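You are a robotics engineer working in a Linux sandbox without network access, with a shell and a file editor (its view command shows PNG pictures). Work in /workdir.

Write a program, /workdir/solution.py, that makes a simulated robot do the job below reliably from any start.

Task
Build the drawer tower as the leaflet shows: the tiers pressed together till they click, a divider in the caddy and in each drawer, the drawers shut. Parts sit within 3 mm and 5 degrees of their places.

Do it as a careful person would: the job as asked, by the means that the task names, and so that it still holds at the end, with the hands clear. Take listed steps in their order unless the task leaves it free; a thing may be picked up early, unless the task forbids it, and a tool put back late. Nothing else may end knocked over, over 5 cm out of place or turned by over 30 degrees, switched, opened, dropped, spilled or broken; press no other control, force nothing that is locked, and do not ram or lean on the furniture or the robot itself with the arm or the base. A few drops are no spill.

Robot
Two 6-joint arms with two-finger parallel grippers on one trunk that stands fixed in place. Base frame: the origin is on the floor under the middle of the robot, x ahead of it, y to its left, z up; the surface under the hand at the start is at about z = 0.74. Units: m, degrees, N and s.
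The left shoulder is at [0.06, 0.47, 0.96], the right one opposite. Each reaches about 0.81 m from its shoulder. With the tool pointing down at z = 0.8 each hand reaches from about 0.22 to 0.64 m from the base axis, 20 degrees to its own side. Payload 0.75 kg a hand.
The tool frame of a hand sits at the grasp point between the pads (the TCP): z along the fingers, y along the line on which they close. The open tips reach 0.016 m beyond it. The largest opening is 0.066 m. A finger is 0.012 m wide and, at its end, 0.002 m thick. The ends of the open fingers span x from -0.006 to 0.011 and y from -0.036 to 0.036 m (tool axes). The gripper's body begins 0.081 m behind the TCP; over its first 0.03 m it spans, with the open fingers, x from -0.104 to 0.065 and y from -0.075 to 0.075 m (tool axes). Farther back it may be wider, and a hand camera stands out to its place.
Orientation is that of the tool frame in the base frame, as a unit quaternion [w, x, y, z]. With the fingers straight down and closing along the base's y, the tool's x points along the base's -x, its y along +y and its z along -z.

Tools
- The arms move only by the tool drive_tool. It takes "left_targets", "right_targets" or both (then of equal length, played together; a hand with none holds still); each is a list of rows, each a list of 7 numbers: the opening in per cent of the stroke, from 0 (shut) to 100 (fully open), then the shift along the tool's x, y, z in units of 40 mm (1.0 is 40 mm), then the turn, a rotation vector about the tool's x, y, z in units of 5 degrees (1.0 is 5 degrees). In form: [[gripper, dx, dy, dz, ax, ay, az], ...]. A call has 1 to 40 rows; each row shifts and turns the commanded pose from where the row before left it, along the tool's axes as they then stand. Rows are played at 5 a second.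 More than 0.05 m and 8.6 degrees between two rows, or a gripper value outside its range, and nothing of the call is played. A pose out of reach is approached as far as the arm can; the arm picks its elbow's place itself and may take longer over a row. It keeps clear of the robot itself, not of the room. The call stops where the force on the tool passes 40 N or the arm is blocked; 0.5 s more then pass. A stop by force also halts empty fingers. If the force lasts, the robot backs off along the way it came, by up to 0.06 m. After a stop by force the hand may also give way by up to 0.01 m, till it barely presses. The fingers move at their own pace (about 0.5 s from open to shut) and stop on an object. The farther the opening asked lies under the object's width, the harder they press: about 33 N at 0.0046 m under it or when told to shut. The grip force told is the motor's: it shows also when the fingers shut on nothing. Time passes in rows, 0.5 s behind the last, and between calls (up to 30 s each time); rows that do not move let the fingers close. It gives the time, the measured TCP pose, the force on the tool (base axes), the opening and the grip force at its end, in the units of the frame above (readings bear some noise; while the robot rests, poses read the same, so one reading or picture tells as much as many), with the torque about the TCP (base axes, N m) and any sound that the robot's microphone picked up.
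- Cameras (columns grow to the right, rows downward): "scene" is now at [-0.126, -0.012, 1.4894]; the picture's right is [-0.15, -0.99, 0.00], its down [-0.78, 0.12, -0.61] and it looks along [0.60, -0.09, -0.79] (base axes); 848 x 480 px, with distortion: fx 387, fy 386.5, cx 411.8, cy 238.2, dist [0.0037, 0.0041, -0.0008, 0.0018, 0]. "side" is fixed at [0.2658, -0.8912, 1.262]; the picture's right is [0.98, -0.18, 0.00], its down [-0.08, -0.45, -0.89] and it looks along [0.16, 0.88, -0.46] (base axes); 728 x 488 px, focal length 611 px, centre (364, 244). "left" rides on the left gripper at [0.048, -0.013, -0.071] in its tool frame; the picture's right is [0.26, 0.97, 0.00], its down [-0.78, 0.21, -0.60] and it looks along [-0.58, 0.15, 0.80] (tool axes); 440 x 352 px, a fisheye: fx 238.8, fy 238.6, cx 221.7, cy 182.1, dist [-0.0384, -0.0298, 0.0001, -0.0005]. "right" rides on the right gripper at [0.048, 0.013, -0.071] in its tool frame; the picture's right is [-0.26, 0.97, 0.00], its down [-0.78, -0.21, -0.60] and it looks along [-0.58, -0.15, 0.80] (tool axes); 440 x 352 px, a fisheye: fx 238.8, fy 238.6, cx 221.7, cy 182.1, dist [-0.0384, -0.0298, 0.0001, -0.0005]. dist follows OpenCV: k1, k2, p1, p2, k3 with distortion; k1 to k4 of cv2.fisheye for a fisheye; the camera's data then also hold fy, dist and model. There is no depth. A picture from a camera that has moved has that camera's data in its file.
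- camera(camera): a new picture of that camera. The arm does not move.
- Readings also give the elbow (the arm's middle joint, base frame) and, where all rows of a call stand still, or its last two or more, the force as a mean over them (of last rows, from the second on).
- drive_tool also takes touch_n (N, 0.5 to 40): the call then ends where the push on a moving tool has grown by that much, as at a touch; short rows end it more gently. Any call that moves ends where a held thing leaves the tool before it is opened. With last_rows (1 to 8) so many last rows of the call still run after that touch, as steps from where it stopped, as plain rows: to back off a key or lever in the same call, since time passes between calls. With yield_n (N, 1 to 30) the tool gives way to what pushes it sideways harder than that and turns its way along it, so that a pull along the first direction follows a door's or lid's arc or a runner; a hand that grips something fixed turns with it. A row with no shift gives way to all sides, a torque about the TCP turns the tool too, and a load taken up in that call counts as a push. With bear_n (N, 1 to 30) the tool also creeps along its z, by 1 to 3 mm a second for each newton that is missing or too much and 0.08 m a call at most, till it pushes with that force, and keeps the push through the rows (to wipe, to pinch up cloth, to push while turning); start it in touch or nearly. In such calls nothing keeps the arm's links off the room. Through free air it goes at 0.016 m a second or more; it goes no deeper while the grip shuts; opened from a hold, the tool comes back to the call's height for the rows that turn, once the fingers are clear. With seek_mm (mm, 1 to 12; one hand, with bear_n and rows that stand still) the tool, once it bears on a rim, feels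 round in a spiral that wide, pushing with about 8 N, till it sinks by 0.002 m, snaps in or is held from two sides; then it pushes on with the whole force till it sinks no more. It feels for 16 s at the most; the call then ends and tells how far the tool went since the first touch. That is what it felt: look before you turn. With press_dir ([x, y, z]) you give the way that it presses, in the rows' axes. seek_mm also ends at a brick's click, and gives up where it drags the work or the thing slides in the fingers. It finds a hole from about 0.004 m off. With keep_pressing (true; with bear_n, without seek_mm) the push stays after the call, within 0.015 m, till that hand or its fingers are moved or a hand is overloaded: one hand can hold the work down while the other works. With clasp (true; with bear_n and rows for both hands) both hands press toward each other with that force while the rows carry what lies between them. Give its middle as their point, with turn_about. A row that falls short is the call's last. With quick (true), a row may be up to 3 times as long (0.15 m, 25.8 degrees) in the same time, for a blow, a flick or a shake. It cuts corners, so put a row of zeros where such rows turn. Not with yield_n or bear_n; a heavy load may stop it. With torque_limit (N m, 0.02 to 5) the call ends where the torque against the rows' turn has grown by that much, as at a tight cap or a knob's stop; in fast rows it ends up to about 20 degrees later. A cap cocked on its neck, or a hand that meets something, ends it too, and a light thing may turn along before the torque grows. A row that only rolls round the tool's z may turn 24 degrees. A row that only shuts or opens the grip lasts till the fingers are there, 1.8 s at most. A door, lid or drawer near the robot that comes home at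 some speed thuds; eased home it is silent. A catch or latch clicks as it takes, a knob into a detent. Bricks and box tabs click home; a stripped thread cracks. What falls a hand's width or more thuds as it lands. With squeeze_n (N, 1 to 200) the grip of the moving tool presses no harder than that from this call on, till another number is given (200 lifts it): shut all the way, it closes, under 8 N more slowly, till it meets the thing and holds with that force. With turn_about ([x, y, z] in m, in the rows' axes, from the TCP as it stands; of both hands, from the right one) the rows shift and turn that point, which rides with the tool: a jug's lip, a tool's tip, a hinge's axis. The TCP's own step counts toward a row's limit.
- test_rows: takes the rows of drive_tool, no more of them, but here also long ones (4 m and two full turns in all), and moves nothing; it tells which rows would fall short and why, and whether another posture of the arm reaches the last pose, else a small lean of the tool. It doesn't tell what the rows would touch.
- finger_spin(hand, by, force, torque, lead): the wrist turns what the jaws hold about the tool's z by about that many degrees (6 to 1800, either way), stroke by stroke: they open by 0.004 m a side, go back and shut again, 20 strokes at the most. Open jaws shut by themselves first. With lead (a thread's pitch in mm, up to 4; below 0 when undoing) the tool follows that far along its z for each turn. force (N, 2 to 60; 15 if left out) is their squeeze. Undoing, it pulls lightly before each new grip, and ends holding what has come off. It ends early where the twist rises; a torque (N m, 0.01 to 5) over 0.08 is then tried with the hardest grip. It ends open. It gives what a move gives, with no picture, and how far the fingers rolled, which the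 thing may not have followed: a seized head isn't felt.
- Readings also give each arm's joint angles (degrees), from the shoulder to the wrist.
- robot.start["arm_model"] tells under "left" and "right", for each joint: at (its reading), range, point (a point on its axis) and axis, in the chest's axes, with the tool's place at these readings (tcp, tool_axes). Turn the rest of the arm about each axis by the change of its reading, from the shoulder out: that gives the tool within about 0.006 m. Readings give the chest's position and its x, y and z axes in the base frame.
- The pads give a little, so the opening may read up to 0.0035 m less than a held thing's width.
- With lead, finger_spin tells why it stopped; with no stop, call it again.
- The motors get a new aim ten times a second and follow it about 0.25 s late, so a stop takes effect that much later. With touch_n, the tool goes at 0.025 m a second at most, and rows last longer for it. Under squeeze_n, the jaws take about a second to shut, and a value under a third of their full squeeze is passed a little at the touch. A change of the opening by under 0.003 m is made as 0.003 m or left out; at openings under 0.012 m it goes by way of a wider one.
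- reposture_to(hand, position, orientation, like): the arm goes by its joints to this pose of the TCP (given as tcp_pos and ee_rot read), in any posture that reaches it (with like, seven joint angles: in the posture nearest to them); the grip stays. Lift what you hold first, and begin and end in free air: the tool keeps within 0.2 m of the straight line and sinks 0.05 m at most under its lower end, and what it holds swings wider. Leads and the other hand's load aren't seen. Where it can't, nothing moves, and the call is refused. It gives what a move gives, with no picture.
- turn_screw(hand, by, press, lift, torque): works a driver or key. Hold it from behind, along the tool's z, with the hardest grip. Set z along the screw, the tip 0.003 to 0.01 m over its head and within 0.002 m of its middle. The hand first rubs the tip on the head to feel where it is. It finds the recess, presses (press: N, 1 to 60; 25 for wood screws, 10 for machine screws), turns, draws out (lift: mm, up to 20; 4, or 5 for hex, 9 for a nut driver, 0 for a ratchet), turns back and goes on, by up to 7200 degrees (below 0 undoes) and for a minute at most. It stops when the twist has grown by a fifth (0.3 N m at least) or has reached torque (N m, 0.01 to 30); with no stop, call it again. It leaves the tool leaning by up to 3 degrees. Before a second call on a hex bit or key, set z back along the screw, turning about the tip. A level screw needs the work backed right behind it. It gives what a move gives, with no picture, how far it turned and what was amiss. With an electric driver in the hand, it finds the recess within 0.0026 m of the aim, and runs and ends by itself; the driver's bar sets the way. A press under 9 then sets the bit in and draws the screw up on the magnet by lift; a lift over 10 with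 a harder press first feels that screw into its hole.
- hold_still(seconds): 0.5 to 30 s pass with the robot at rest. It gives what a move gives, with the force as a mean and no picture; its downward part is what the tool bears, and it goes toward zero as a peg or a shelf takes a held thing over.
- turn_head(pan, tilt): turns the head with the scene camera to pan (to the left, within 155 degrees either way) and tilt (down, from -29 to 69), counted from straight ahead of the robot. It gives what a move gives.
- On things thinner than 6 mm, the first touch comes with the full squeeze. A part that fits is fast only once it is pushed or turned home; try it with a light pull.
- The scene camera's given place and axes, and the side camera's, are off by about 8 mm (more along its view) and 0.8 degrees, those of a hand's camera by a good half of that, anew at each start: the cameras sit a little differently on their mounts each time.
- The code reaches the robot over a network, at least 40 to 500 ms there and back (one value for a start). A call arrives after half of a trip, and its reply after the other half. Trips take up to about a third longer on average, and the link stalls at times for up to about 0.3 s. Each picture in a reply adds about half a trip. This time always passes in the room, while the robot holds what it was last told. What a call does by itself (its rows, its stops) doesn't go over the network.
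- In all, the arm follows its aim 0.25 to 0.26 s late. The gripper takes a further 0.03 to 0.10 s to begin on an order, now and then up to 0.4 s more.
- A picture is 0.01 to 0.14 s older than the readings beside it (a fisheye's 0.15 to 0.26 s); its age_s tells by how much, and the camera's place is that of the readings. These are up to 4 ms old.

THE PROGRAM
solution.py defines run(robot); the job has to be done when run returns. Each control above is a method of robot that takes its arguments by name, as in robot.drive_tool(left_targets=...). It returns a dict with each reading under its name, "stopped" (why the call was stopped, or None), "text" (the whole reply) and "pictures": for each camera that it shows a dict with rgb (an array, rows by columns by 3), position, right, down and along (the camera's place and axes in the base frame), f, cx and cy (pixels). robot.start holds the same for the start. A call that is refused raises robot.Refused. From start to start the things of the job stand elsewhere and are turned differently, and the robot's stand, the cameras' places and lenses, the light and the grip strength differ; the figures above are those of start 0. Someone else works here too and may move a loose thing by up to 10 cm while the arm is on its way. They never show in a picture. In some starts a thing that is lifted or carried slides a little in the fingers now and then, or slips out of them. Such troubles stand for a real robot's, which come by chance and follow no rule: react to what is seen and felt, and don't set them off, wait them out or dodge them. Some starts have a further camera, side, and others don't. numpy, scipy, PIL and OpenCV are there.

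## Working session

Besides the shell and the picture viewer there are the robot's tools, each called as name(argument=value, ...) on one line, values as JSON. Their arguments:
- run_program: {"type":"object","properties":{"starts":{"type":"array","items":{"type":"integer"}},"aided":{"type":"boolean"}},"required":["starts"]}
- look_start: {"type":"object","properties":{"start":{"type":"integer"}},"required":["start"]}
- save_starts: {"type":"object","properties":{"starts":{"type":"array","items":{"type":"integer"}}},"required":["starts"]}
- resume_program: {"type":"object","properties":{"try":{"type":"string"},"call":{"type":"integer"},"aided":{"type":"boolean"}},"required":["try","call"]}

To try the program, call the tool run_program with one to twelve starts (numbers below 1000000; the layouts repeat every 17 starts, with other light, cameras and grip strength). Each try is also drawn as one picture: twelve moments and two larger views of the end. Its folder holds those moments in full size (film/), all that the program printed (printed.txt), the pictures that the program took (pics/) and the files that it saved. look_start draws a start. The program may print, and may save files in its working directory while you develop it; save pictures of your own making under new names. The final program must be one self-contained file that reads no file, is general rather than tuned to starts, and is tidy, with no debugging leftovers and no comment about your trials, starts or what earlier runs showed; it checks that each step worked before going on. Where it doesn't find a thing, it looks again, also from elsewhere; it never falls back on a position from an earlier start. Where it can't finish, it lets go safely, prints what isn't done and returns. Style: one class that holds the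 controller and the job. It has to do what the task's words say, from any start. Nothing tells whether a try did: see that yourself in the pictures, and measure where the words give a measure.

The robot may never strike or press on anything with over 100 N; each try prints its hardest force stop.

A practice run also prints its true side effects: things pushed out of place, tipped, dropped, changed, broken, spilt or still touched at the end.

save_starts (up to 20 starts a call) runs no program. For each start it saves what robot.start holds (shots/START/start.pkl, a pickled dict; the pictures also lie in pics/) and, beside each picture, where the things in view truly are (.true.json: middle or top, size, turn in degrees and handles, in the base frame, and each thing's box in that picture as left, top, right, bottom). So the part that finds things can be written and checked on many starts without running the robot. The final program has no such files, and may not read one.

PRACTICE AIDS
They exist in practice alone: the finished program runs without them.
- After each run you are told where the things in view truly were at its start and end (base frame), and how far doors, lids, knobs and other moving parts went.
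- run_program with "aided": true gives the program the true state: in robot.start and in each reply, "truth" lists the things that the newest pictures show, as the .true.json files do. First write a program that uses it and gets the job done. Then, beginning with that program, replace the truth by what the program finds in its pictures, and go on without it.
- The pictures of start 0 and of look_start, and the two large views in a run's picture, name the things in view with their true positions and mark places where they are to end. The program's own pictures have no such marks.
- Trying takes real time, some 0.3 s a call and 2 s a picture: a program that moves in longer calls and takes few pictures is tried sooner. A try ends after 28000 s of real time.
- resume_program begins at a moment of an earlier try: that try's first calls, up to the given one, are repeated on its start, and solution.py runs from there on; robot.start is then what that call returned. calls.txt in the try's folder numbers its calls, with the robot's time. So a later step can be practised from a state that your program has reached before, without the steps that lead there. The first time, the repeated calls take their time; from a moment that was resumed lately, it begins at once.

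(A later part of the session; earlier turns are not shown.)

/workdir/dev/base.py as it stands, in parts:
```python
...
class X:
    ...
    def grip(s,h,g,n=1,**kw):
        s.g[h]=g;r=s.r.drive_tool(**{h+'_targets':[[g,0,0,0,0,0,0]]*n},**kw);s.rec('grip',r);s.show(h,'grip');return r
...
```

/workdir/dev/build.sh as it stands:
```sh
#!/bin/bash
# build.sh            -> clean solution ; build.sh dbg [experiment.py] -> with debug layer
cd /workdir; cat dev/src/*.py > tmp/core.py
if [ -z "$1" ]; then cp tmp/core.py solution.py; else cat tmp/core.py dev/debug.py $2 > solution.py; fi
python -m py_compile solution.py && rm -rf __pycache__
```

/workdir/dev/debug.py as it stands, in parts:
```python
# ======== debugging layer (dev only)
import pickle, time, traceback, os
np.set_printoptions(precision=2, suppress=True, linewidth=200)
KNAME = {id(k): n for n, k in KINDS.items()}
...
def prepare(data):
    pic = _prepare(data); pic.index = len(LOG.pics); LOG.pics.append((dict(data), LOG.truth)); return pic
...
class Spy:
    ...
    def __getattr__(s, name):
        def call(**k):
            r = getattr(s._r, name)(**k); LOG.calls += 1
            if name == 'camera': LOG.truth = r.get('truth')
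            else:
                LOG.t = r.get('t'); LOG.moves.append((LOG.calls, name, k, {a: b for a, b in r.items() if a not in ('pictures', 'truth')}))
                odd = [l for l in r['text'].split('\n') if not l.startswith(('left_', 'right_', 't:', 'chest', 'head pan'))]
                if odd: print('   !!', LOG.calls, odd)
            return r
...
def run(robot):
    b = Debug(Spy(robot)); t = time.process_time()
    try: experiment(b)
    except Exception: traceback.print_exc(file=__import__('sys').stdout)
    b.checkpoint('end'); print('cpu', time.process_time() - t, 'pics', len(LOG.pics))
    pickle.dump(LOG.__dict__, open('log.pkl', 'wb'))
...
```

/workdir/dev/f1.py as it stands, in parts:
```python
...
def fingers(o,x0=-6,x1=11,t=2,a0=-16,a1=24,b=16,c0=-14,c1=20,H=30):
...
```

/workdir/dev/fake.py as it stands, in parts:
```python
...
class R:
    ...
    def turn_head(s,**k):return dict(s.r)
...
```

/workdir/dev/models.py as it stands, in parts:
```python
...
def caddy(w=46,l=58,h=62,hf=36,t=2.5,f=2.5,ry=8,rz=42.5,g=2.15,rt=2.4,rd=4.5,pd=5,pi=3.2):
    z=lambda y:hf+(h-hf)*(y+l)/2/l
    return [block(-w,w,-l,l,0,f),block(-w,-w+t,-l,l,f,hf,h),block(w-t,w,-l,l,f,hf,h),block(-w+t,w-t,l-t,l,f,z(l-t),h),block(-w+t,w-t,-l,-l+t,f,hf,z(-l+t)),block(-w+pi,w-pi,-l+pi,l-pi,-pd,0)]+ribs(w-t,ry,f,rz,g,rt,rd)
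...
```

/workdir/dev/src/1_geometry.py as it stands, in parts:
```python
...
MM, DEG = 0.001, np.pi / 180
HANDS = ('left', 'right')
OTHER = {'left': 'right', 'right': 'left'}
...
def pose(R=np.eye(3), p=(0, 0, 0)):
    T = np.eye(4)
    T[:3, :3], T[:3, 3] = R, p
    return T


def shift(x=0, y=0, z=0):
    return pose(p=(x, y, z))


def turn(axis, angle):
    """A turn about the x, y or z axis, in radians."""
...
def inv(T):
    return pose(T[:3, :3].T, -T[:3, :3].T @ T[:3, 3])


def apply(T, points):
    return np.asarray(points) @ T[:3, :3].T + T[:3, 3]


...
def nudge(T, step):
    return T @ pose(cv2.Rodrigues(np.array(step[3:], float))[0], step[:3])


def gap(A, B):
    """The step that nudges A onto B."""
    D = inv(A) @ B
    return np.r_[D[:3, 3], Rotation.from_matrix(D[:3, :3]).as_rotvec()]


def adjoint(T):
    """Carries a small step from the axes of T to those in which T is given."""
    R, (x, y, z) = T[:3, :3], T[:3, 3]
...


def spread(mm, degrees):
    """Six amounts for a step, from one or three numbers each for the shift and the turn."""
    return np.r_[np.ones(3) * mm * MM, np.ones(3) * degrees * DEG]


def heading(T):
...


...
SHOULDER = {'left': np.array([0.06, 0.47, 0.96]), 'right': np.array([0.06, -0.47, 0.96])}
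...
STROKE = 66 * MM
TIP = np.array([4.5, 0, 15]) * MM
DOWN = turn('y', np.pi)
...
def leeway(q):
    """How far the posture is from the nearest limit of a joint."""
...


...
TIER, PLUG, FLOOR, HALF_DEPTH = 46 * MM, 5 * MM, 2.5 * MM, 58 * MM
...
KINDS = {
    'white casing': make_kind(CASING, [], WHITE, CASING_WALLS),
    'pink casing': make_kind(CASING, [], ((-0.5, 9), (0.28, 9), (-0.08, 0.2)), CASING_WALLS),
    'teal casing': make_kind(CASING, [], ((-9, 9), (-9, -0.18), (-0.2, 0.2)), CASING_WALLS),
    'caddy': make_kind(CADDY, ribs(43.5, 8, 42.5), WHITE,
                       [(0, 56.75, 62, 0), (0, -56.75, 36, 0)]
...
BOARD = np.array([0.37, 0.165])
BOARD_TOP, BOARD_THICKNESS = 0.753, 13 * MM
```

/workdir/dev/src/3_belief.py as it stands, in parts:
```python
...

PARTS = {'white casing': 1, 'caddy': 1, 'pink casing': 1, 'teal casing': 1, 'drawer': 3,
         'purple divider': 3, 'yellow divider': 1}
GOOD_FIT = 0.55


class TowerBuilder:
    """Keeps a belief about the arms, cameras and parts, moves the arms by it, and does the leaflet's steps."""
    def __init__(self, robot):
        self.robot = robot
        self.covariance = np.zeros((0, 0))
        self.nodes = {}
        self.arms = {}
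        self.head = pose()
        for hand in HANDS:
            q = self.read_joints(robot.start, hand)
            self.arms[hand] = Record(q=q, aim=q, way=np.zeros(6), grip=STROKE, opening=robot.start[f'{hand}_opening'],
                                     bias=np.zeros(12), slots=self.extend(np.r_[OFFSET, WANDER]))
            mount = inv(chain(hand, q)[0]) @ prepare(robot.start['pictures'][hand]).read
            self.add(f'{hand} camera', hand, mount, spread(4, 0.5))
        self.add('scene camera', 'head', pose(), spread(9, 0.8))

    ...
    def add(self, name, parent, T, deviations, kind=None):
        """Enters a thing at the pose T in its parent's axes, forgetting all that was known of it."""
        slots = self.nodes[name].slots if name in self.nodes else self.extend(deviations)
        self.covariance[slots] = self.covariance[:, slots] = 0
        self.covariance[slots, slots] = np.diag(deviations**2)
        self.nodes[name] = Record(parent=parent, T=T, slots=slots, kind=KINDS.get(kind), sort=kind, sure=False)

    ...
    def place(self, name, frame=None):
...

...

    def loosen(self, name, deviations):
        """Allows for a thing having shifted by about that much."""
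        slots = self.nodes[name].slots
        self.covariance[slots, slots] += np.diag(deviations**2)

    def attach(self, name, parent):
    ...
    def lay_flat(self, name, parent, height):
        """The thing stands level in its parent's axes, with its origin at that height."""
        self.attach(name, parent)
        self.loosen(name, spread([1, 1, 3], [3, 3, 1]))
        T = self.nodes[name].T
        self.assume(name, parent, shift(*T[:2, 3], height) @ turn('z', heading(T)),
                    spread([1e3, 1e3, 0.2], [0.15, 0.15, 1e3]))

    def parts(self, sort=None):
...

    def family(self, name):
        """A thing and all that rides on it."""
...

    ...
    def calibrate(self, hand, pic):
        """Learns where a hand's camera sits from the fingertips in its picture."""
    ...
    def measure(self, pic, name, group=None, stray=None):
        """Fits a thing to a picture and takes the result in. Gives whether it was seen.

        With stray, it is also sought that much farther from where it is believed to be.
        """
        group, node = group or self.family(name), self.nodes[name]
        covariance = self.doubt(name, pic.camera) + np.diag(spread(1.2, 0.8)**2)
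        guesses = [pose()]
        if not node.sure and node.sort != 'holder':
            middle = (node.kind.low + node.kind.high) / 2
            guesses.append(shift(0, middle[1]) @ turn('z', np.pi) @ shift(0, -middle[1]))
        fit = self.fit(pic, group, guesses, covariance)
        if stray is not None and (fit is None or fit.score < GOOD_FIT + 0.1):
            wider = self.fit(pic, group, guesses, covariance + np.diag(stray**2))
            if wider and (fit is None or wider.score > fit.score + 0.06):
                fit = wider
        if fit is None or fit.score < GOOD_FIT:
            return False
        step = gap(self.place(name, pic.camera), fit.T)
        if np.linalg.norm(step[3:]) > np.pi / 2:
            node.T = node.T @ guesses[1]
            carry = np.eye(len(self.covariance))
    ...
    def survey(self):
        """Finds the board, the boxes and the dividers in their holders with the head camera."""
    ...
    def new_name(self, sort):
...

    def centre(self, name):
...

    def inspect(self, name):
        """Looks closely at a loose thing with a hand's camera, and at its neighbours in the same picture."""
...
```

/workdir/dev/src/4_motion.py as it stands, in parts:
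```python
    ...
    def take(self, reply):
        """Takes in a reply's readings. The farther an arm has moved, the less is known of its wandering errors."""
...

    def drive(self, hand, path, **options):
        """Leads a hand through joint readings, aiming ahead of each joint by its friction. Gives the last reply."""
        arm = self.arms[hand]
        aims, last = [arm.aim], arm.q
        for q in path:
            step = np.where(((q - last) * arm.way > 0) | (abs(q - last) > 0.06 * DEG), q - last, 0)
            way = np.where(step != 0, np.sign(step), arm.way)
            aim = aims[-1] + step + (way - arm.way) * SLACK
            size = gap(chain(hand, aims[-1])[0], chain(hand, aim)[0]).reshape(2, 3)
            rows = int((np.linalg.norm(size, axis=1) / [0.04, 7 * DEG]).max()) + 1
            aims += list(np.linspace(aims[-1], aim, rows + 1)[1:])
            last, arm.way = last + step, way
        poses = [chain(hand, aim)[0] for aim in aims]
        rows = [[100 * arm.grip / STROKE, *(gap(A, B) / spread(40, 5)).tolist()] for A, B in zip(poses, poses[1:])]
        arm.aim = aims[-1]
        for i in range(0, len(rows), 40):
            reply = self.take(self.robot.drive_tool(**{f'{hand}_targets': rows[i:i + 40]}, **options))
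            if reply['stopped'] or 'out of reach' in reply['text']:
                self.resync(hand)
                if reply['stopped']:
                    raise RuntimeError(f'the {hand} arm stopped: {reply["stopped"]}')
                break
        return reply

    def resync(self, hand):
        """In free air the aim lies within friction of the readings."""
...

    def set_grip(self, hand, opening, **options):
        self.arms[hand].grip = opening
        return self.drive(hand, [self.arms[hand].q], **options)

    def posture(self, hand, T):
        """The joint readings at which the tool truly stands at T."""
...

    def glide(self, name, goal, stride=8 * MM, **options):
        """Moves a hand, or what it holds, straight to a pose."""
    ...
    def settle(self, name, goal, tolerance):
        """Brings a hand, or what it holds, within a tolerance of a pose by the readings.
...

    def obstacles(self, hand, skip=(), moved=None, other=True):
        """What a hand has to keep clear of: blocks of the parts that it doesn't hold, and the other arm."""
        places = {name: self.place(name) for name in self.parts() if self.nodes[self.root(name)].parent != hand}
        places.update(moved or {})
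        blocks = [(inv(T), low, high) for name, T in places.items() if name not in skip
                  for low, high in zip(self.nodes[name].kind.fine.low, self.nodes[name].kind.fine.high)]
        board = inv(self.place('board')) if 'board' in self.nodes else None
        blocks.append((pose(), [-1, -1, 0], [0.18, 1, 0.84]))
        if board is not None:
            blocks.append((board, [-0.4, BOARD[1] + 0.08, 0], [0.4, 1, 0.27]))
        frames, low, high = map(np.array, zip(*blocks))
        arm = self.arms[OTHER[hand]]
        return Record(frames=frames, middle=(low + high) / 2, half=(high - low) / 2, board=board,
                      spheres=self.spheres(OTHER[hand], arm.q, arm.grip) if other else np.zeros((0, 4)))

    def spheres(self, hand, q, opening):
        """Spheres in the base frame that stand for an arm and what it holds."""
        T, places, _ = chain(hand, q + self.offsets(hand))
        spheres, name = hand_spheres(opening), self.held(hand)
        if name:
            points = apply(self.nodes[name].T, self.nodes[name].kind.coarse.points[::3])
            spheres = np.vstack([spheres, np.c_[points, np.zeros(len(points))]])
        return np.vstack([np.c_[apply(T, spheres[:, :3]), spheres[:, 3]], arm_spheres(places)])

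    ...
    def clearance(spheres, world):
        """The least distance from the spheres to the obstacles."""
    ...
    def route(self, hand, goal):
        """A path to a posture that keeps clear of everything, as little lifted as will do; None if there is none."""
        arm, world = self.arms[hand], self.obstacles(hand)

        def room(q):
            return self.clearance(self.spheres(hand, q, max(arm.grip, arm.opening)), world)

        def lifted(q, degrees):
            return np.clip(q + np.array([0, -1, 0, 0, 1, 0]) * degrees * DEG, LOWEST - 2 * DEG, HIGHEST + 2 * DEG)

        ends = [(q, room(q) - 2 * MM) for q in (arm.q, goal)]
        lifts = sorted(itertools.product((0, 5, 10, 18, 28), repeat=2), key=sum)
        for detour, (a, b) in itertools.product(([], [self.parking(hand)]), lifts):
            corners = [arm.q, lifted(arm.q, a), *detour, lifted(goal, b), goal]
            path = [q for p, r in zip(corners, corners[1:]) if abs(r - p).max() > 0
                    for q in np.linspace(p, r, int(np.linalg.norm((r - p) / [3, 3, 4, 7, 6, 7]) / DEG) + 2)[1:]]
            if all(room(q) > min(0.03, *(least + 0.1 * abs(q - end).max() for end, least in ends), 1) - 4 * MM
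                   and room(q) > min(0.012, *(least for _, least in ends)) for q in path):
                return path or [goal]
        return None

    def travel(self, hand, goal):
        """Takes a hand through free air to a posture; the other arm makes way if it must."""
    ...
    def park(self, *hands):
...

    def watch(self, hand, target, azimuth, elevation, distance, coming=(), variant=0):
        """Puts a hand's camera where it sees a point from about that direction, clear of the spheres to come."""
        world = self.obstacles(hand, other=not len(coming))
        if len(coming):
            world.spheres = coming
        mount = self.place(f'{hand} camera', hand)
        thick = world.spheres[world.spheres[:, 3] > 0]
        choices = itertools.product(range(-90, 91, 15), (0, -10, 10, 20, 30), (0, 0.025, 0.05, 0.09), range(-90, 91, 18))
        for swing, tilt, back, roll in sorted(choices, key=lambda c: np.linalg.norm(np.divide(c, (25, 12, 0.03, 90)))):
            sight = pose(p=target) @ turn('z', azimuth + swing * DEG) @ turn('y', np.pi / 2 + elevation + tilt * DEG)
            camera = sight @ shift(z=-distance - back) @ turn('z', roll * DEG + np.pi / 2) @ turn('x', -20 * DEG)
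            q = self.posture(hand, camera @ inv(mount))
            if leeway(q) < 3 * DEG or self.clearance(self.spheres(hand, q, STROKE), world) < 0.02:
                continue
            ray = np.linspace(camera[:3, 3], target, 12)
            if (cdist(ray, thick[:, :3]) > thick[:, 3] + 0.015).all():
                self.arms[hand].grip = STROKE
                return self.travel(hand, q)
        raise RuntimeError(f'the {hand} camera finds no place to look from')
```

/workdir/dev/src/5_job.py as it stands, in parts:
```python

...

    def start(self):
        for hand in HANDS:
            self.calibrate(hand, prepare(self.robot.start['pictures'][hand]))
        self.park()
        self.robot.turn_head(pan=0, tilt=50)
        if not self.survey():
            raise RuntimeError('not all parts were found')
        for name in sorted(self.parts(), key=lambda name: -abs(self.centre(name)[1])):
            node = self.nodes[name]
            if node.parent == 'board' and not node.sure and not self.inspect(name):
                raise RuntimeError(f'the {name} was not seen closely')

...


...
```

```bash
cd /workdir/dev/src; python - <<'EOF'
import re
s=open('3_belief.py').read()
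s=s.replace('''    def loosen(self, name, deviations):
        """Allows for a thing having shifted by about that much."""
        slots = self.nodes[name].slots
        self.covariance[slots, slots] += np.diag(deviations**2)
''','''    def sliding(self, name, mm, degrees):
        """The covariance of a slide by about that much: between the pads if the thing is held, else on its seat."""
        node = self.nodes[name]
        if node.parent not in HANDS:
            return np.diag(spread(mm * np.array([1, 1, 0.05]), degrees * np.array([0.05, 0.05, 1]))**2)
        carry = adjoint(inv(node.T)) * spread(mm * np.array([1, 0.2, 1]), degrees * np.array([0.3, 1, 0.3]))
        return carry @ carry.T

    def loosen(self, name, covariance):
        slots = self.nodes[name].slots
        self.covariance[slots, slots] += covariance
''')
s=s.replace("self.loosen(name, spread([1, 1, 3], [3, 3, 1]))","self.loosen(name, np.diag(spread([1.5, 1.5, 5], [5, 5, 1.5])**2))")
s=s.replace("covariance + np.diag(stray**2))","covariance + stray)")
s=s.replace("With stray, it is also sought that much farther from where it is believed to be.","With stray, a covariance, it is also sought that much farther from where it is believed to be.")
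s=s.replace("""kind=KINDS.get(kind), sort=kind, sure=False)""","""kind=KINDS.get(kind), sort=kind, sure=False)""")
s=s.replace("if not node.sure and node.sort != 'holder':","if not node.sure and node.parent == 'board' and node.sort != 'holder':")
open('3_belief.py','w').write(s)
s=open('4_motion.py').read()
s=s.replace('''    def drive(self, hand, path, **options):
        """Leads a hand through joint readings, aiming ahead of each joint by its friction. Gives the last reply."""''','''    def drive(self, hand, path, grip=None, **options):
        """Leads a hand through joint readings, aiming ahead of each joint by its friction. Gives the last reply.

        With grip, the jaws go evenly to that opening on the way.
        """''')
s=s.replace('''        rows = [[100 * arm.grip / STROKE, *(gap(A, B) / spread(40, 5)).tolist()] for A, B in zip(poses, poses[1:])]
        arm.aim = aims[-1]''','''        grips = np.linspace(arm.grip, arm.grip if grip is None else grip, len(poses))
        rows = [np.r_[np.clip(100 * g / STROKE, 0, 100), gap(A, B) / spread(40, 5)].tolist()
                for g, A, B in zip(grips[1:], poses, poses[1:])]
        arm.aim, arm.grip = aims[-1], grips[-1]''')
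s=s.replace('''    def set_grip(self, hand, opening, **options):
        self.arms[hand].grip = opening
        return self.drive(hand, [self.arms[hand].q], **options)''','''    def set_grip(self, hand, opening, rows=1, **options):
        return self.drive(hand, [self.arms[hand].q] * rows, opening, **options)''')
open('4_motion.py','w').write(s)
s=open('1_geometry.py').read()
s=s.replace("(-170], [120, 66","(-170], [120, 66")
open('1_geometry.py','w').write(s)
EOF
cat > 5_handling.py <<'EOF'

    # ------------------------------------------------------------ taking and putting

    def all_grips(self, name, hands=HANDS):
        """The pinches of a part's walls: the tool's pose in the part's axes as it takes it, and as it then holds it.

        A divider too far off for a square pinch is taken askew by its very top, and comes square as it leaves its slot.
        """
        node, choices = self.nodes[name], []
        thin, low = 'divider' in node.sort, node.sort == 'purple divider'
        for hand, (rank, (x, y, rim, along)), flip, lean, cant in itertools.product(
                hands, enumerate(node.kind.walls), (0, 180), (0, -10, 10, -20, 20, -30, 30, -40, 40),
                (0, -8, 8, -16, 16, -24, 24, -32, 32) if thin else (0,)):
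            depth = (13 if low else 21) if abs(cant) < 10 else 8
            pinch = shift(x * MM, y * MM, (rim - depth / 2) * MM) @ turn('z', (along + flip) * DEG)
            tool = shift(z=-depth / 2 * MM) @ turn('y', lean * DEG) @ DOWN @ pose(p=-TIP)
            choices.append(Record(hand=hand, hold=pinch @ tool, take=pinch @ turn('x', cant * DEG) @ tool,
                                  cost=0.15 * min(rank, 3) + (lean / 30)**2 + (cant / 10)**2))
        return choices

    def usable(self, name, T, choices, taking=False, limit=None):
        """Those grips that an arm reaches, clear of all else, when the part is at T; the best first."""
        world, fit = self.obstacles(None, moved={name: T}), []
        openings = (PINCH_OPEN if taking else RELEASE_OPEN,) + (() if 'divider' in name else (10 * MM,))
        for choice in sorted(choices, key=lambda choice: choice.cost):
            q = self.posture(choice.hand, T @ (choice.take if taking else choice.hold))
            if leeway(q) < (0 if taking else 4 * DEG):
                continue
            room = [self.clearance(self.spheres(choice.hand, q, opening, False), world) for opening in openings]
            if min(room) > 2 * MM:
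                cost = choice.cost + (max(0, 55 * DEG - q[2]) / (25 * DEG))**2 + max(0, 1 - room[0] / (6 * MM))
                fit.append(Record(**{**vars(choice), 'cost': cost + 0.3 * (q[5] / np.pi)**2}))
                if len(fit) == limit:
                    break
        return sorted(fit, key=lambda choice: choice.cost)

    def pick(self, name, wanted):
        """Takes a part by the best of the wanted grips and lifts it. Gives the hand."""
        choice = None
        for back in (70 * MM, 32 * MM):
            options = self.usable(name, self.place(name), wanted, True, 40)
            if not options:
                raise RuntimeError(f'there is no way to take the {name}')
            choice = next((c for c in options if choice and c.hand == choice.hand and c.take is choice.take), options[0])
            hand = choice.hand
            self.arms[hand].grip = STROKE if back > 50 * MM else self.arms[hand].grip
            self.travel(hand, self.posture(hand, self.place(name) @ choice.take @ shift(z=-back)))
            root = self.root(name)
            if not self.measure(self.snap(hand), root, stray=self.sliding(root, 8, 6)):
                raise RuntimeError(f'the {name} is not where it was')
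        goal = self.place(name) @ choice.take
        self.glide(hand, goal @ shift(z=-26 * MM), grip=PINCH_OPEN)
        self.glide(hand, goal)
        self.settle(hand, goal, spread([2.5, 1.5, 1.5], 2))
        error = gap(goal, self.place(hand)) * [1, 0, 1, 0, 1, 0]
        up = self.place(name)[:3, 2]
        askew = not np.allclose(choice.take, choice.hold)
        reply = self.set_grip(hand, 0, squeeze_n=12 if askew else 200)
        if reply[f'{hand}_opening'] > 9 * MM:
            raise RuntimeError(f'the fingers met something else than the {name}')
        node = self.nodes[name]
        self.add(name, hand, inv(nudge(choice.hold, error)), spread(0.2, 0.2), node.sort)
        self.loosen(name, self.sliding(name, 2, 2.5))
        self.nodes[name].sure = True
        self.glide(hand, pose(p=up * 20 * MM) @ self.place(hand), 3 * MM)
        self.glide(hand, shift(z=25 * MM) @ self.place(hand) @ shift(z=-10 * MM), squeeze_n=200)
        return hand

    def release(self, name, parent, height):
        """Lets go of a part that stands at that height in its new parent's axes, and draws the hand away."""
        hand = self.nodes[name].parent
        self.lay_flat(name, parent, height)
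        self.set_grip(hand, RELEASE_OPEN)
        self.withdraw(hand)

    def withdraw(self, hand, distance=50 * MM):
        self.glide(hand, self.place(hand) @ shift(z=-distance), 10 * MM)
        self.resync(hand)

    def put(self, name, T):
        """Sets a held box down on the board."""
        hand = self.nodes[name].parent
        self.travel(hand, self.posture(hand, T @ shift(z=30 * MM) @ self.place(hand, name)))
        self.settle(name, T @ shift(z=14 * MM), spread([3, 3, 4], 1.5))
        self.glide(name, T @ shift(z=-4 * MM), 4 * MM)
        self.release(name, 'board', -self.nodes[name].kind.low[2])
        self.set_grip(hand, STROKE)
        if not self.measure(self.snap(hand), name, stray=self.sliding(name, 8, 6)):
            raise RuntimeError(f'the {name} is not where it was put')

    def footprints(self, names):
        return {name: apply(self.place(name), self.nodes[name].kind.coarse.points) for name in names}

    @staticmethod
    def within(points, T, low, high):
        local = apply(inv(T), points)[:, :2]
        return ((local > low) & (local < high)).all(1).any()

    def on_board(self, T, margin):
        return (abs(apply(inv(self.place('board')), T[:3, 3])[:2]) < BOARD - margin).all()

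    def level(self, x, y, angle, height):
        """A level pose on the board, given in the base frame."""
        board = self.place('board')
        local = inv(board) @ shift(x, y, BOARD_TOP) @ turn('z', angle)
        return board @ shift(*local[:2, 3], height) @ turn('z', heading(local))

    def relocate(self, name, wanted, site):
        """Puts a box on a free place of the board, off the tower's site, where one of the wanted grips takes it."""
        kind, here = self.nodes[name].kind, self.place(name)
        now = self.usable(name, here, self.all_grips(name), True)
        others = np.vstack(list(self.footprints(set(self.parts()) - set(self.family(name))).values()))
        places = []
        for x, y, a in itertools.product(np.arange(0.24, 0.6, 0.02), np.arange(-0.46, 0.47, 0.02), range(0, 360, 30)):
            reach = min(np.hypot(x - SHOULDER[hand][0], y - SHOULDER[hand][1]) for hand in HANDS)
            swing = abs((a * DEG - heading(here) + np.pi) % (2 * np.pi) - np.pi)
            places.append((np.hypot(x - here[0, 3], y - here[1, 3]) + 3 * max(0, reach - 0.48) + 0.03 * swing, x, y, a))
        for _, x, y, a in sorted(places):
            T = self.level(x, y, a * DEG, -kind.low[2])
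            if (not self.on_board(T, np.array([0.035, 0.06]))
                    or self.within(others, T, kind.low[:2] - 15 * MM, kind.high[:2] + 15 * MM)
                    or any(self.within(apply(T, kind.coarse.points), site, *zone) for zone in (SITE, LANE))):
                continue
            both = self.usable(name, T, now, limit=12)
            if both and self.usable(name, T, wanted, True, 1):
                self.pick(name, both)
                return self.put(name, T)
        raise RuntimeError(f'there is no free place for the {name}')

    def grips_for(self, name, uses, hands=HANDS):
        choices = self.all_grips(name, hands)
        for T in uses:
            choices = self.usable(name, T, choices)
        return choices

    def fetch(self, name, uses, site, hands=HANDS):
        """Takes a part by a grip that will do at all the poses where it is to be used. Gives the hand."""
        wanted = self.grips_for(name, uses, hands)
        if 'divider' not in name and not self.usable(name, self.place(name), wanted, True, 1):
            self.relocate(name, wanted, site)
        return self.pick(name, wanted)

    # ------------------------------------------------------------ fitting one part to another

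    def bring(self, name, target, poses, focus, azimuth, elevation):
        """Sets the other hand's camera to watch, and brings a held part to the first of its poses on the target.

        The focus and the azimuth of the view are in the target's axes.
        """
        hand, T = self.nodes[name].parent, self.place(target)
        postures = [self.posture(hand, T @ local @ self.place(hand, name)) for local in poses]
        coming = np.vstack([self.spheres(hand, q, RELEASE_OPEN) for q in postures])
        self.watch(OTHER[hand], apply(T, focus), heading(T) + azimuth * DEG, elevation * DEG, 0.165, coming)
        self.see(self.snap(OTHER[hand]), target)
        self.travel(hand, self.posture(hand, self.place(target) @ poses[0] @ self.place(hand, name)))
        self.loosen(name, self.sliding(name, 0.5, 0.5))
        self.observe(name, target)

    def see(self, pic, name, needed=True):
        """Measures a part with the tower or hand that it belongs to, allowing for slides."""
        root = self.root(name)
        seen = self.measure(pic, root, stray=self.sliding(root, 6, 5))
        if seen and root != name and self.nodes[name].sort == 'drawer':
            self.measure(pic, name)
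        if needed and not seen:
            raise RuntimeError(f'the {name} is not where it should be')
        return seen

    def observe(self, name, target, own=False):
        """Measures a held part and its target together. Gives the part's pose in the target's axes."""
        hand = self.nodes[name].parent
        for camera in (OTHER[hand], hand)[:1 + own]:
            pic = self.snap(camera)
            self.loosen(name, self.sliding(name, 0.15, 0.15))
            self.see(pic, target, camera != hand)
            self.see(pic, name, camera != hand)
        return self.place(name, target)

    def align(self, name, target, local, tolerance, own=False):
        """Moves a held part till the cameras show it at a pose on its target."""
        for _ in range(4):
            self.settle(name, self.place(target) @ local, 0.7 * tolerance)
            self.observe(name, target, own)
            if (abs(gap(self.place(name, target), local)) < 1.5 * tolerance).all():
                break
        return self.settle(name, self.place(target) @ local, tolerance)

    def touched(self, name, target):
        """After a contact both the held part and the tower may have given way."""
        root = self.root(target)
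        self.loosen(name, self.sliding(name, 0.7, 1))
        self.loosen(root, self.sliding(root, 1.5, 1))
EOF
rm 5_job.py; cat > 6_job.py <<'EOF'

    # ------------------------------------------------------------ the leaflet's steps

    def start(self):
        for hand in HANDS:
            self.calibrate(hand, prepare(self.robot.start['pictures'][hand]))
        self.park()
        self.robot.turn_head(pan=0, tilt=50)
        if not self.survey():
            raise RuntimeError('not all parts were found')
        for name in sorted(self.parts(), key=lambda name: -abs(self.centre(name)[1])):
            node = self.nodes[name]
            if node.parent == 'board' and not node.sure and not self.inspect(name):
                raise RuntimeError(f'the {name} was not seen closely')

    def loose(self, sort=None):
        """The parts that still lie about, apart from the tower."""
        return [name for name in self.parts(sort) if self.root(name) != BASE and self.nodes[name].sort != 'holder']

    def blockers(self, site, prints):
        """The things on the tower's site and in the drawers' lane, but for one drawer that can be the first in."""
        on_site, in_lane = ([name for name, points in prints.items() if self.within(points, site, *zone)]
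                            for zone in (SITE, LANE))
        spare = [name for name in in_lane if self.nodes[name].sort == 'drawer' and name not in on_site][:1]
        return [name for name in dict.fromkeys(on_site + in_lane) if name not in spare]

    def choose_site(self):
        """A place for the tower that both arms reach well, its front to the left, with little to clear away."""
        prints = self.footprints(set(self.parts()) - {BASE})
        sites = []
        for x, y, a in itertools.product(np.arange(0.27, 0.47, 0.015), np.arange(-0.12, 0.121, 0.015), range(150, 211, 10)):
            T = self.level(x, y, a * DEG, PLUG)
            if self.on_board(T, 0.075):
                blockers = self.blockers(T, prints)
                if all(self.nodes[self.root(name)].sort != 'holder' for name in blockers):
                    reach = sum((max(0, np.linalg.norm((x, y) - SHOULDER[hand][:2]) - 0.53) / 0.04)**2 for hand in HANDS)
                    sites.append((len(blockers) + reach + ((a - 180) / 25)**2, T))
        if not sites:
            raise RuntimeError('there is no place for the tower')
        return min(sites, key=lambda site: site[0])[1]

    def clear_site(self, site):
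        for name in self.blockers(site, self.footprints(self.loose())):
            uses = [site @ shift(0, -OUT, FLOOR)] if self.nodes[name].sort == 'drawer' else [site @ shift(z=2 * TIER)]
            self.relocate(name, self.grips_for(name, uses), site)

    def found_tower(self):
        site = self.choose_site()
        self.clear_site(site)
        self.fetch(BASE, [site], site)
        self.put(BASE, site)

    def fit_drawer(self, casing):
        """Slides a drawer into a casing, most of the way."""
        site = self.place(BASE)
        prints = self.footprints(self.loose('drawer'))
        name = min(prints, key=lambda n: (not self.within(prints[n], site, *LANE), np.linalg.norm(self.centre(n) - site[:3, 3])))
        entry, deep = shift(0, -OUT, FLOOR + 1.7 * MM), shift(0, -AJAR, FLOOR + 0.5 * MM)
        poses = [shift(0, -8 * MM, 22 * MM) @ entry, entry, deep, shift(z=50 * MM) @ deep]
        self.fetch(name, [self.place(casing) @ T for T in (entry, deep)], site, ('left',))
        self.bring(name, casing, poses, (0, -0.07, 0.025), -90, 50)
        for _ in range(4):
            self.align(name, casing, entry, spread([0.7, 2, 0.8], [0.5, 0.8, 0.4]))
            self.glide(name, self.place(casing) @ shift(y=19 * MM) @ entry, 3 * MM)
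            self.touched(name, casing)
            if self.observe(name, casing)[1, 3] > 13 * MM - OUT:
                break
            self.glide(name, self.place(casing) @ entry, 5 * MM)
        else:
            raise RuntimeError(f'the {name} does not go into the {casing}')
        for T in (shift(y=-40 * MM) @ deep, deep):
            self.glide(name, self.place(casing) @ T, 4 * MM)
            self.touched(name, casing)
            depth = self.observe(name, casing)[1, 3]
        if depth < -AJAR - 8 * MM:
            raise RuntimeError(f'the {name} sticks in the {casing}')
        self.release(name, casing, FLOOR)
        return name

    def shut(self, name):
        """Shuts a drawer by pinching its front to the casing's crossbar, which leaves the tower where it is."""
        casing = self.nodes[name].parent
        choices = [Record(hand=hand, hold=shift(x * MM, -57.8 * MM, 29 * MM) @ turn('z', flip * DEG) @ turn('y', lean * DEG)
                          @ DOWN @ pose(p=-TIP), cost=(lean / 30)**2 + (hand == 'right'))
                   for hand, x, flip, lean in itertools.product(HANDS, (-19, 19), (0, 180), (0, -15, 15, -30, 30))]
        reached = [(c.cost + 0.3 * np.linalg.norm(q - self.arms[c.hand].q), c) for c in choices
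                   for q in [self.posture(c.hand, self.place(casing) @ c.hold)] if leeway(q) > 5 * DEG]
        if not reached:
            raise RuntimeError(f'the front of the {name} is out of reach')
        choice = min(reached, key=lambda pair: pair[0])[1]
        hand, ajar = choice.hand, np.clip(self.place(name, casing)[1, 3], -40 * MM, 0)
        over = self.place(casing) @ shift(y=ajar / 2) @ choice.hold
        self.arms[hand].grip = min(STROKE, 32 * MM - ajar)
        self.travel(hand, self.posture(hand, over @ shift(z=-40 * MM)))
        self.glide(hand, over)
        self.glide(hand, self.place(casing) @ choice.hold, 3 * MM, grip=26 * MM)
        self.settle(hand, self.place(casing) @ choice.hold, spread([3, 1, 2.5], [2, 2, 1]))
        opening = self.set_grip(hand, 0, 5)[f'{hand}_opening']
        self.set_grip(hand, RELEASE_OPEN + 4 * MM)
        self.withdraw(hand)
        self.loosen(BASE, self.sliding(BASE, 1.5, 1.5))
        if opening > 7 * MM:
            raise RuntimeError(f'the {name} does not shut')
        self.add(name, casing, shift(z=FLOOR), spread([0.9, 0.2, 0.2], [0.15, 0.15, 0.2]), 'drawer')

    def fit_divider(self, sort, box):
        """Lowers a divider into the slots of a drawer or of the caddy."""
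        name = min(self.loose(sort), key=lambda name: self.centre(name)[0])
        y, ribs_top, rim = SLOT[self.nodes[box].sort]
        seat, hover = shift(0, y, FLOOR), shift(0, y, ribs_top + 5 * MM)
        poses = [shift(0, y, rim + 18 * MM), hover, seat]
        hand = self.fetch(name, [self.place(box) @ T for T in poses], self.place(BASE))
        self.bring(name, box, poses, (0, y, ribs_top), 0, 50)
        if self.place(name, box)[0, 0] < 0:
            self.turn_round(name)
        self.align(name, box, poses[0], spread([1, 1, 3], [1.5, 1.5, 1]))
        for _ in range(5):
            self.align(name, box, hover, spread([0.6, 0.3, 1.5], [0.8, 1, 0.3]), True)
            self.glide(name, self.place(box) @ shift(z=-14 * MM) @ hover, 2 * MM)
            self.touched(name, box)
            if self.observe(name, box, True)[2, 3] < ribs_top - 3 * MM:
                break
            self.glide(name, self.place(box) @ shift(z=5 * MM) @ hover)
        else:
            raise RuntimeError(f'the {name} does not go into its slots')
        self.glide(name, self.place(box) @ shift(z=-2 * MM) @ seat, 3 * MM)
        self.observe(name, box, True)
        self.release(name, box, FLOOR)
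        self.observe_only(hand, box)

    def observe_only(self, hand, box):
        self.see(self.snap(OTHER[hand]), box)
        self.see(self.snap(hand), box, False)

    def stack(self, name, lower):
        """Sets a casing or the caddy on the tier below and presses it home."""
        seat = shift(z=TIER)
        hover = shift(z=PLUG + 4 * MM) @ seat
        poses = [shift(z=20 * MM) @ hover, hover, seat]
        hand = self.fetch(name, [self.place(lower) @ seat], self.place(BASE), ('right',))
        self.bring(name, lower, poses, (0, 0, TIER), 60, 30)
        for _ in range(4):
            self.align(name, lower, hover, spread([0.6, 0.6, 1.5], [0.7, 0.7, 0.4]))
            self.glide(name, self.place(lower) @ shift(z=-4 * MM) @ seat, 2 * MM)
            self.touched(name, lower)
            error = gap(seat, self.observe(name, lower))
            print('stack error', error / spread(1, 1))
            if (abs(error) < spread([2, 2, 6], [3, 3, 2])).all():
                break
        self.release(name, lower, TIER + error[2])
        self.measure(self.snap(OTHER[hand]), name, stray=self.sliding(name, 3, 3))
        self.press(name, hand)
        self.add(name, lower, seat, spread(0.4, 0.3), self.nodes[name].sort)
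        self.loosen(BASE, self.sliding(BASE, 2, 2))
        self.see(self.snap(OTHER[hand]), lower)

    def press(self, name, hand):
        """Presses on the middle of a tier's floor with shut fingers."""
        T = self.place(name)
        away = np.arctan2(*(T[:2, 3] - SHOULDER[hand][:2])[::-1])
        for lean in (0, 10, 20, 30):
            tool = pose(p=apply(T, [0, 0, FLOOR])) @ turn('z', away) @ turn('y', -lean * DEG) @ DOWN @ pose(p=-TIP)
            if self.posture(hand, tool)[2] > 50 * DEG:
                break
        self.arms[hand].grip = 0
        self.travel(hand, self.posture(hand, shift(z=80 * MM) @ tool))
        self.glide(hand, shift(z=8 * MM) @ tool)
        self.settle(hand, shift(z=5 * MM) @ tool, spread(3, 3))
        self.glide(hand, shift(z=-3 * MM) @ tool, 3 * MM)
        for force in (10, 20, 30):
            reply = self.drive(hand, [self.arms[hand].q] * 10, bear_n=force, press_dir=(-tool[2, :3]).tolist())
            print('press', force, reply['text'], gap(tool, self.place(hand)) / spread(1, 1))
        self.glide(hand, shift(z=80 * MM) @ tool)
        self.resync(hand)

    def build(self):
        self.start()
        self.found_tower()
        top = BASE
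        for tier in ('pink casing', 'teal casing', 'caddy'):
            drawer = self.fit_drawer(top)
            self.shut(drawer)
            self.fit_divider('purple divider', drawer)
            self.stack(tier, top)
            top = tier
        self.fit_divider('yellow divider', top)
        self.park()


def run(robot):
    TowerBuilder(robot).build()
EOF
python - <<'EOF'
s=open('3_belief.py').read()
s=s.replace("GOOD_FIT = 0.55\n","""BASE = 'white casing'
GOOD_FIT = 0.52
PINCH_OPEN, RELEASE_OPEN = 28 * MM, 16 * MM
OUT, AJAR = 118 * MM, 22 * MM  # how far a drawer stands out before it enters, and when it is let go
SITE, LANE = np.array([[[-64, -70], [64, 78]], [[-60, -210], [60, -58]]]) * MM  # kept free, in the tower's axes
SLOT = {'drawer': np.array([1, 30.5, 43.5]) * MM, 'caddy': np.array([8, 42.5, 51]) * MM}  # y, top of ribs, rim above
""")
open('3_belief.py','w').write(s)
s=open('4_motion.py').read()
s=s.replace('''    def obstacles(self, hand, skip=(), moved=None, other=True):
        """What a hand has to keep clear of: blocks of the parts that it doesn't hold, and the other arm."""
        places = {name: self.place(name) for name in self.parts() if self.nodes[self.root(name)].parent != hand}
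''','''    def obstacles(self, arm=None, moved=None):
        """What a hand has to keep clear of: the parts that lie about, some maybe moved, and the given arm."""
        places = {name: self.place(name) for name in self.parts() if self.nodes[self.root(name)].parent not in HANDS}
''').replace(" if name not in skip\n","\n")
s=s.replace('''        arm = self.arms[OTHER[hand]]
        return Record(frames=frames, middle=(low + high) / 2, half=(high - low) / 2, board=board,
                      spheres=self.spheres(OTHER[hand], arm.q, arm.grip) if other else np.zeros((0, 4)))

    def spheres(self, hand, q, opening):''','''        return Record(frames=frames, middle=(low + high) / 2, half=(high - low) / 2, board=board,
                      spheres=self.spheres(arm, self.arms[arm].q, self.arms[arm].grip) if arm else np.zeros((0, 4)))

    def spheres(self, hand, q, opening, loaded=True):''').replace("        if name:\n            points","        if name and loaded:\n            points")
s=s.replace("arm, world = self.arms[hand], self.obstacles(hand)","arm, world = self.arms[hand], self.obstacles(OTHER[hand])")
s=s.replace("world = self.obstacles(hand, other=not len(coming))","world = self.obstacles(OTHER[hand])").replace("coming=(), variant=0","coming=()")
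open('4_motion.py','w').write(s)
s=open('6_job.py').read()
s=s.replace('''        if self.place(name, box)[0, 0] < 0:
            self.turn_round(name)
''','')
s=s.replace('''        hand = self.fetch(name, [self.place(box) @ T for T in poses], self.place(BASE))
''','''        flips = [turn('z', 0), turn('z', np.pi)]
        wanted = [self.grips_for(name, [self.place(box) @ T @ flip for T in poses]) for flip in flips]
        for choices, flip in zip(wanted, flips):
            for choice in choices:
                choice.flip = flip
        choice = self.pick(name, wanted[0] + wanted[1])
        hand = choice.hand
        poses = [T @ choice.flip for T in poses]
        _, hover, seat = poses
''').replace("hand = self.fetch(name, [self.place(lower) @ seat], self.place(BASE), ('right',))","hand = self.fetch(name, [self.place(lower) @ seat], self.place(BASE), ('right',)).hand")
open('6_job.py','w').write(s)
s=open('5_handling.py').read()
s=s.replace("squeeze_n=200)\n        return hand","squeeze_n=200)\n        return choice").replace("lifts it. Gives the hand.","lifts it. Gives that grip.").replace("used. Gives the hand.","used. Gives that grip.")
open('5_handling.py','w').write(s)
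s=open('../debug.py').read()
s=s.replace("import pickle, time, traceback, os\n","import pickle, time, traceback, os, builtins\nOUTF = open('dbg.txt', 'w')\ndef print(*a, **k):\n    builtins.print(*a, file=OUTF, flush=True)\n").replace("'chest', 'head pan')","'chest', 'head pan', 'left joints allow', 'right joints allow')").replace("if not l.startswith","if l and not l.startswith")
s=s.replace("except Exception: traceback.print_exc(file=__import__('sys').stdout)","except Exception: print(traceback.format_exc()); builtins.print(traceback.format_exc()[-300:])")
open('../debug.py','w').write(s)
EOF
cd /workdir; cat > dev/plan.py <<'EOF'
"""Runs the job on a kinematic fake with perfect sight, on the saved layouts."""
import sys,json;sys.path.insert(0,'/workdir/dev')
from fake import *
from solution import *
import builtins;print=builtins.print
class Sim(TowerBuilder):
    def start(s):
        th=json.load(open(f'/workdir/shots/{s.i}/pics/000_scene.true.json'))['things']
        for c in('left','right','side'):
            try:th+=[t for t in json.load(open(f'/workdir/shots/{s.i}/pics/000_{c}.true.json'))['things'] if not any(t['centre']==u['centre'] for u in th)]
            except FileNotFoundError:pass
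        b=[t for t in th if 'board' in t['name']][0];s.add('board',None,shift(*b['centre'][:2],.753)@turn('z',b['yaw']*DEG),spread(1,.1))
        for t in th:
            sort=[k for k in PARTS if all(w in t['name'] for w in k.split()) and 'leaflet' not in t['name']]
            if not sort:continue
            sort=sort[0];name=s.new_name(sort);T=inv(s.place('board'))@shift(*t['centre'][:2],.753-KINDS[sort].low[2])@turn('z',t['yaw']*DEG)@shift(y=.011*(sort=='drawer'))
            if 'divider' in sort:s.add('holder of '+name,'board',T,spread(1,1),'holder');s.add(name,'holder of '+name,pose(),spread(1,1),sort)
            else:s.add(name,'board',T,spread(1,1),sort)
        s.park()
    def snap(s,c):return None
    def measure(s,*a,**k):return True
    def pick(s,name,w):
        c=super().pick(name,w);z=c.take[:3,2];h=c.hold[:3,2];q=s.arms[c.hand].q
        s.notes.append(f"{name.split()[0][:3]}:{c.hand[0]}{np.arccos(-h[2])/DEG:.0f}"+(f"c{np.arccos(min(1,z@h))/DEG:.0f}" if z@h<.999 else ''));return c
    def watch(s,hand,target,az,el,d,coming=()):
        super().watch(hand,target,az,el,d,coming);v=target-s.place(hand+' camera')[:3,3];r=np.linalg.norm(v)
        s.notes.append(f"[{(np.arctan2(v[1],v[0])/DEG-az/DEG+180)%360-180:.0f},{-np.arcsin(v[2]/r)/DEG:.0f},{r*100:.0f}]")
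    def found_tower(s):
        super().found_tower();T=s.place(BASE);s.notes.append(f"SITE {T[0,3]:.2f} {T[1,3]:.2f} {heading(T)/DEG%360:.0f};")
for i in map(int,sys.argv[1:]):
    b=Sim(R(i));b.i=i;b.notes=[];t=time.time()
    try:b.build();e='OK'
    except RuntimeError as x:e=f'FAIL {x}'
    print(i,' '.join(b.notes),e,f'{time.time()-t:.0f}s',flush=True)
EOF
dev/build.sh dbg; python dev/plan.py 0 1 2 3
```

```text
0 whi:r0 SITE 0.35 0.00 170; dra:l0 FAIL the right arm finds no free way 3s
1 tea:r0 whi:r0 SITE 0.38 0.00 180; dra:l0 [-45,40,21] pur:l10 [-30,40,25] pin:r0 [0,30,21] dra:l0 [-45,40,21] pur:l10c8 [-30,40,25] tea:r0 [0,30,21] dra:l0 dra:l0 [-45,40,21] pur:l20c15 [-30,40,25] cad:r0 [0,30,21] yel:r20 [45,40,25] OK 20s
2 dra:r20 whi:r0 FAIL the right arm finds no free way 7s
3 tea:r0 FAIL the right arm finds no free way 6s
```

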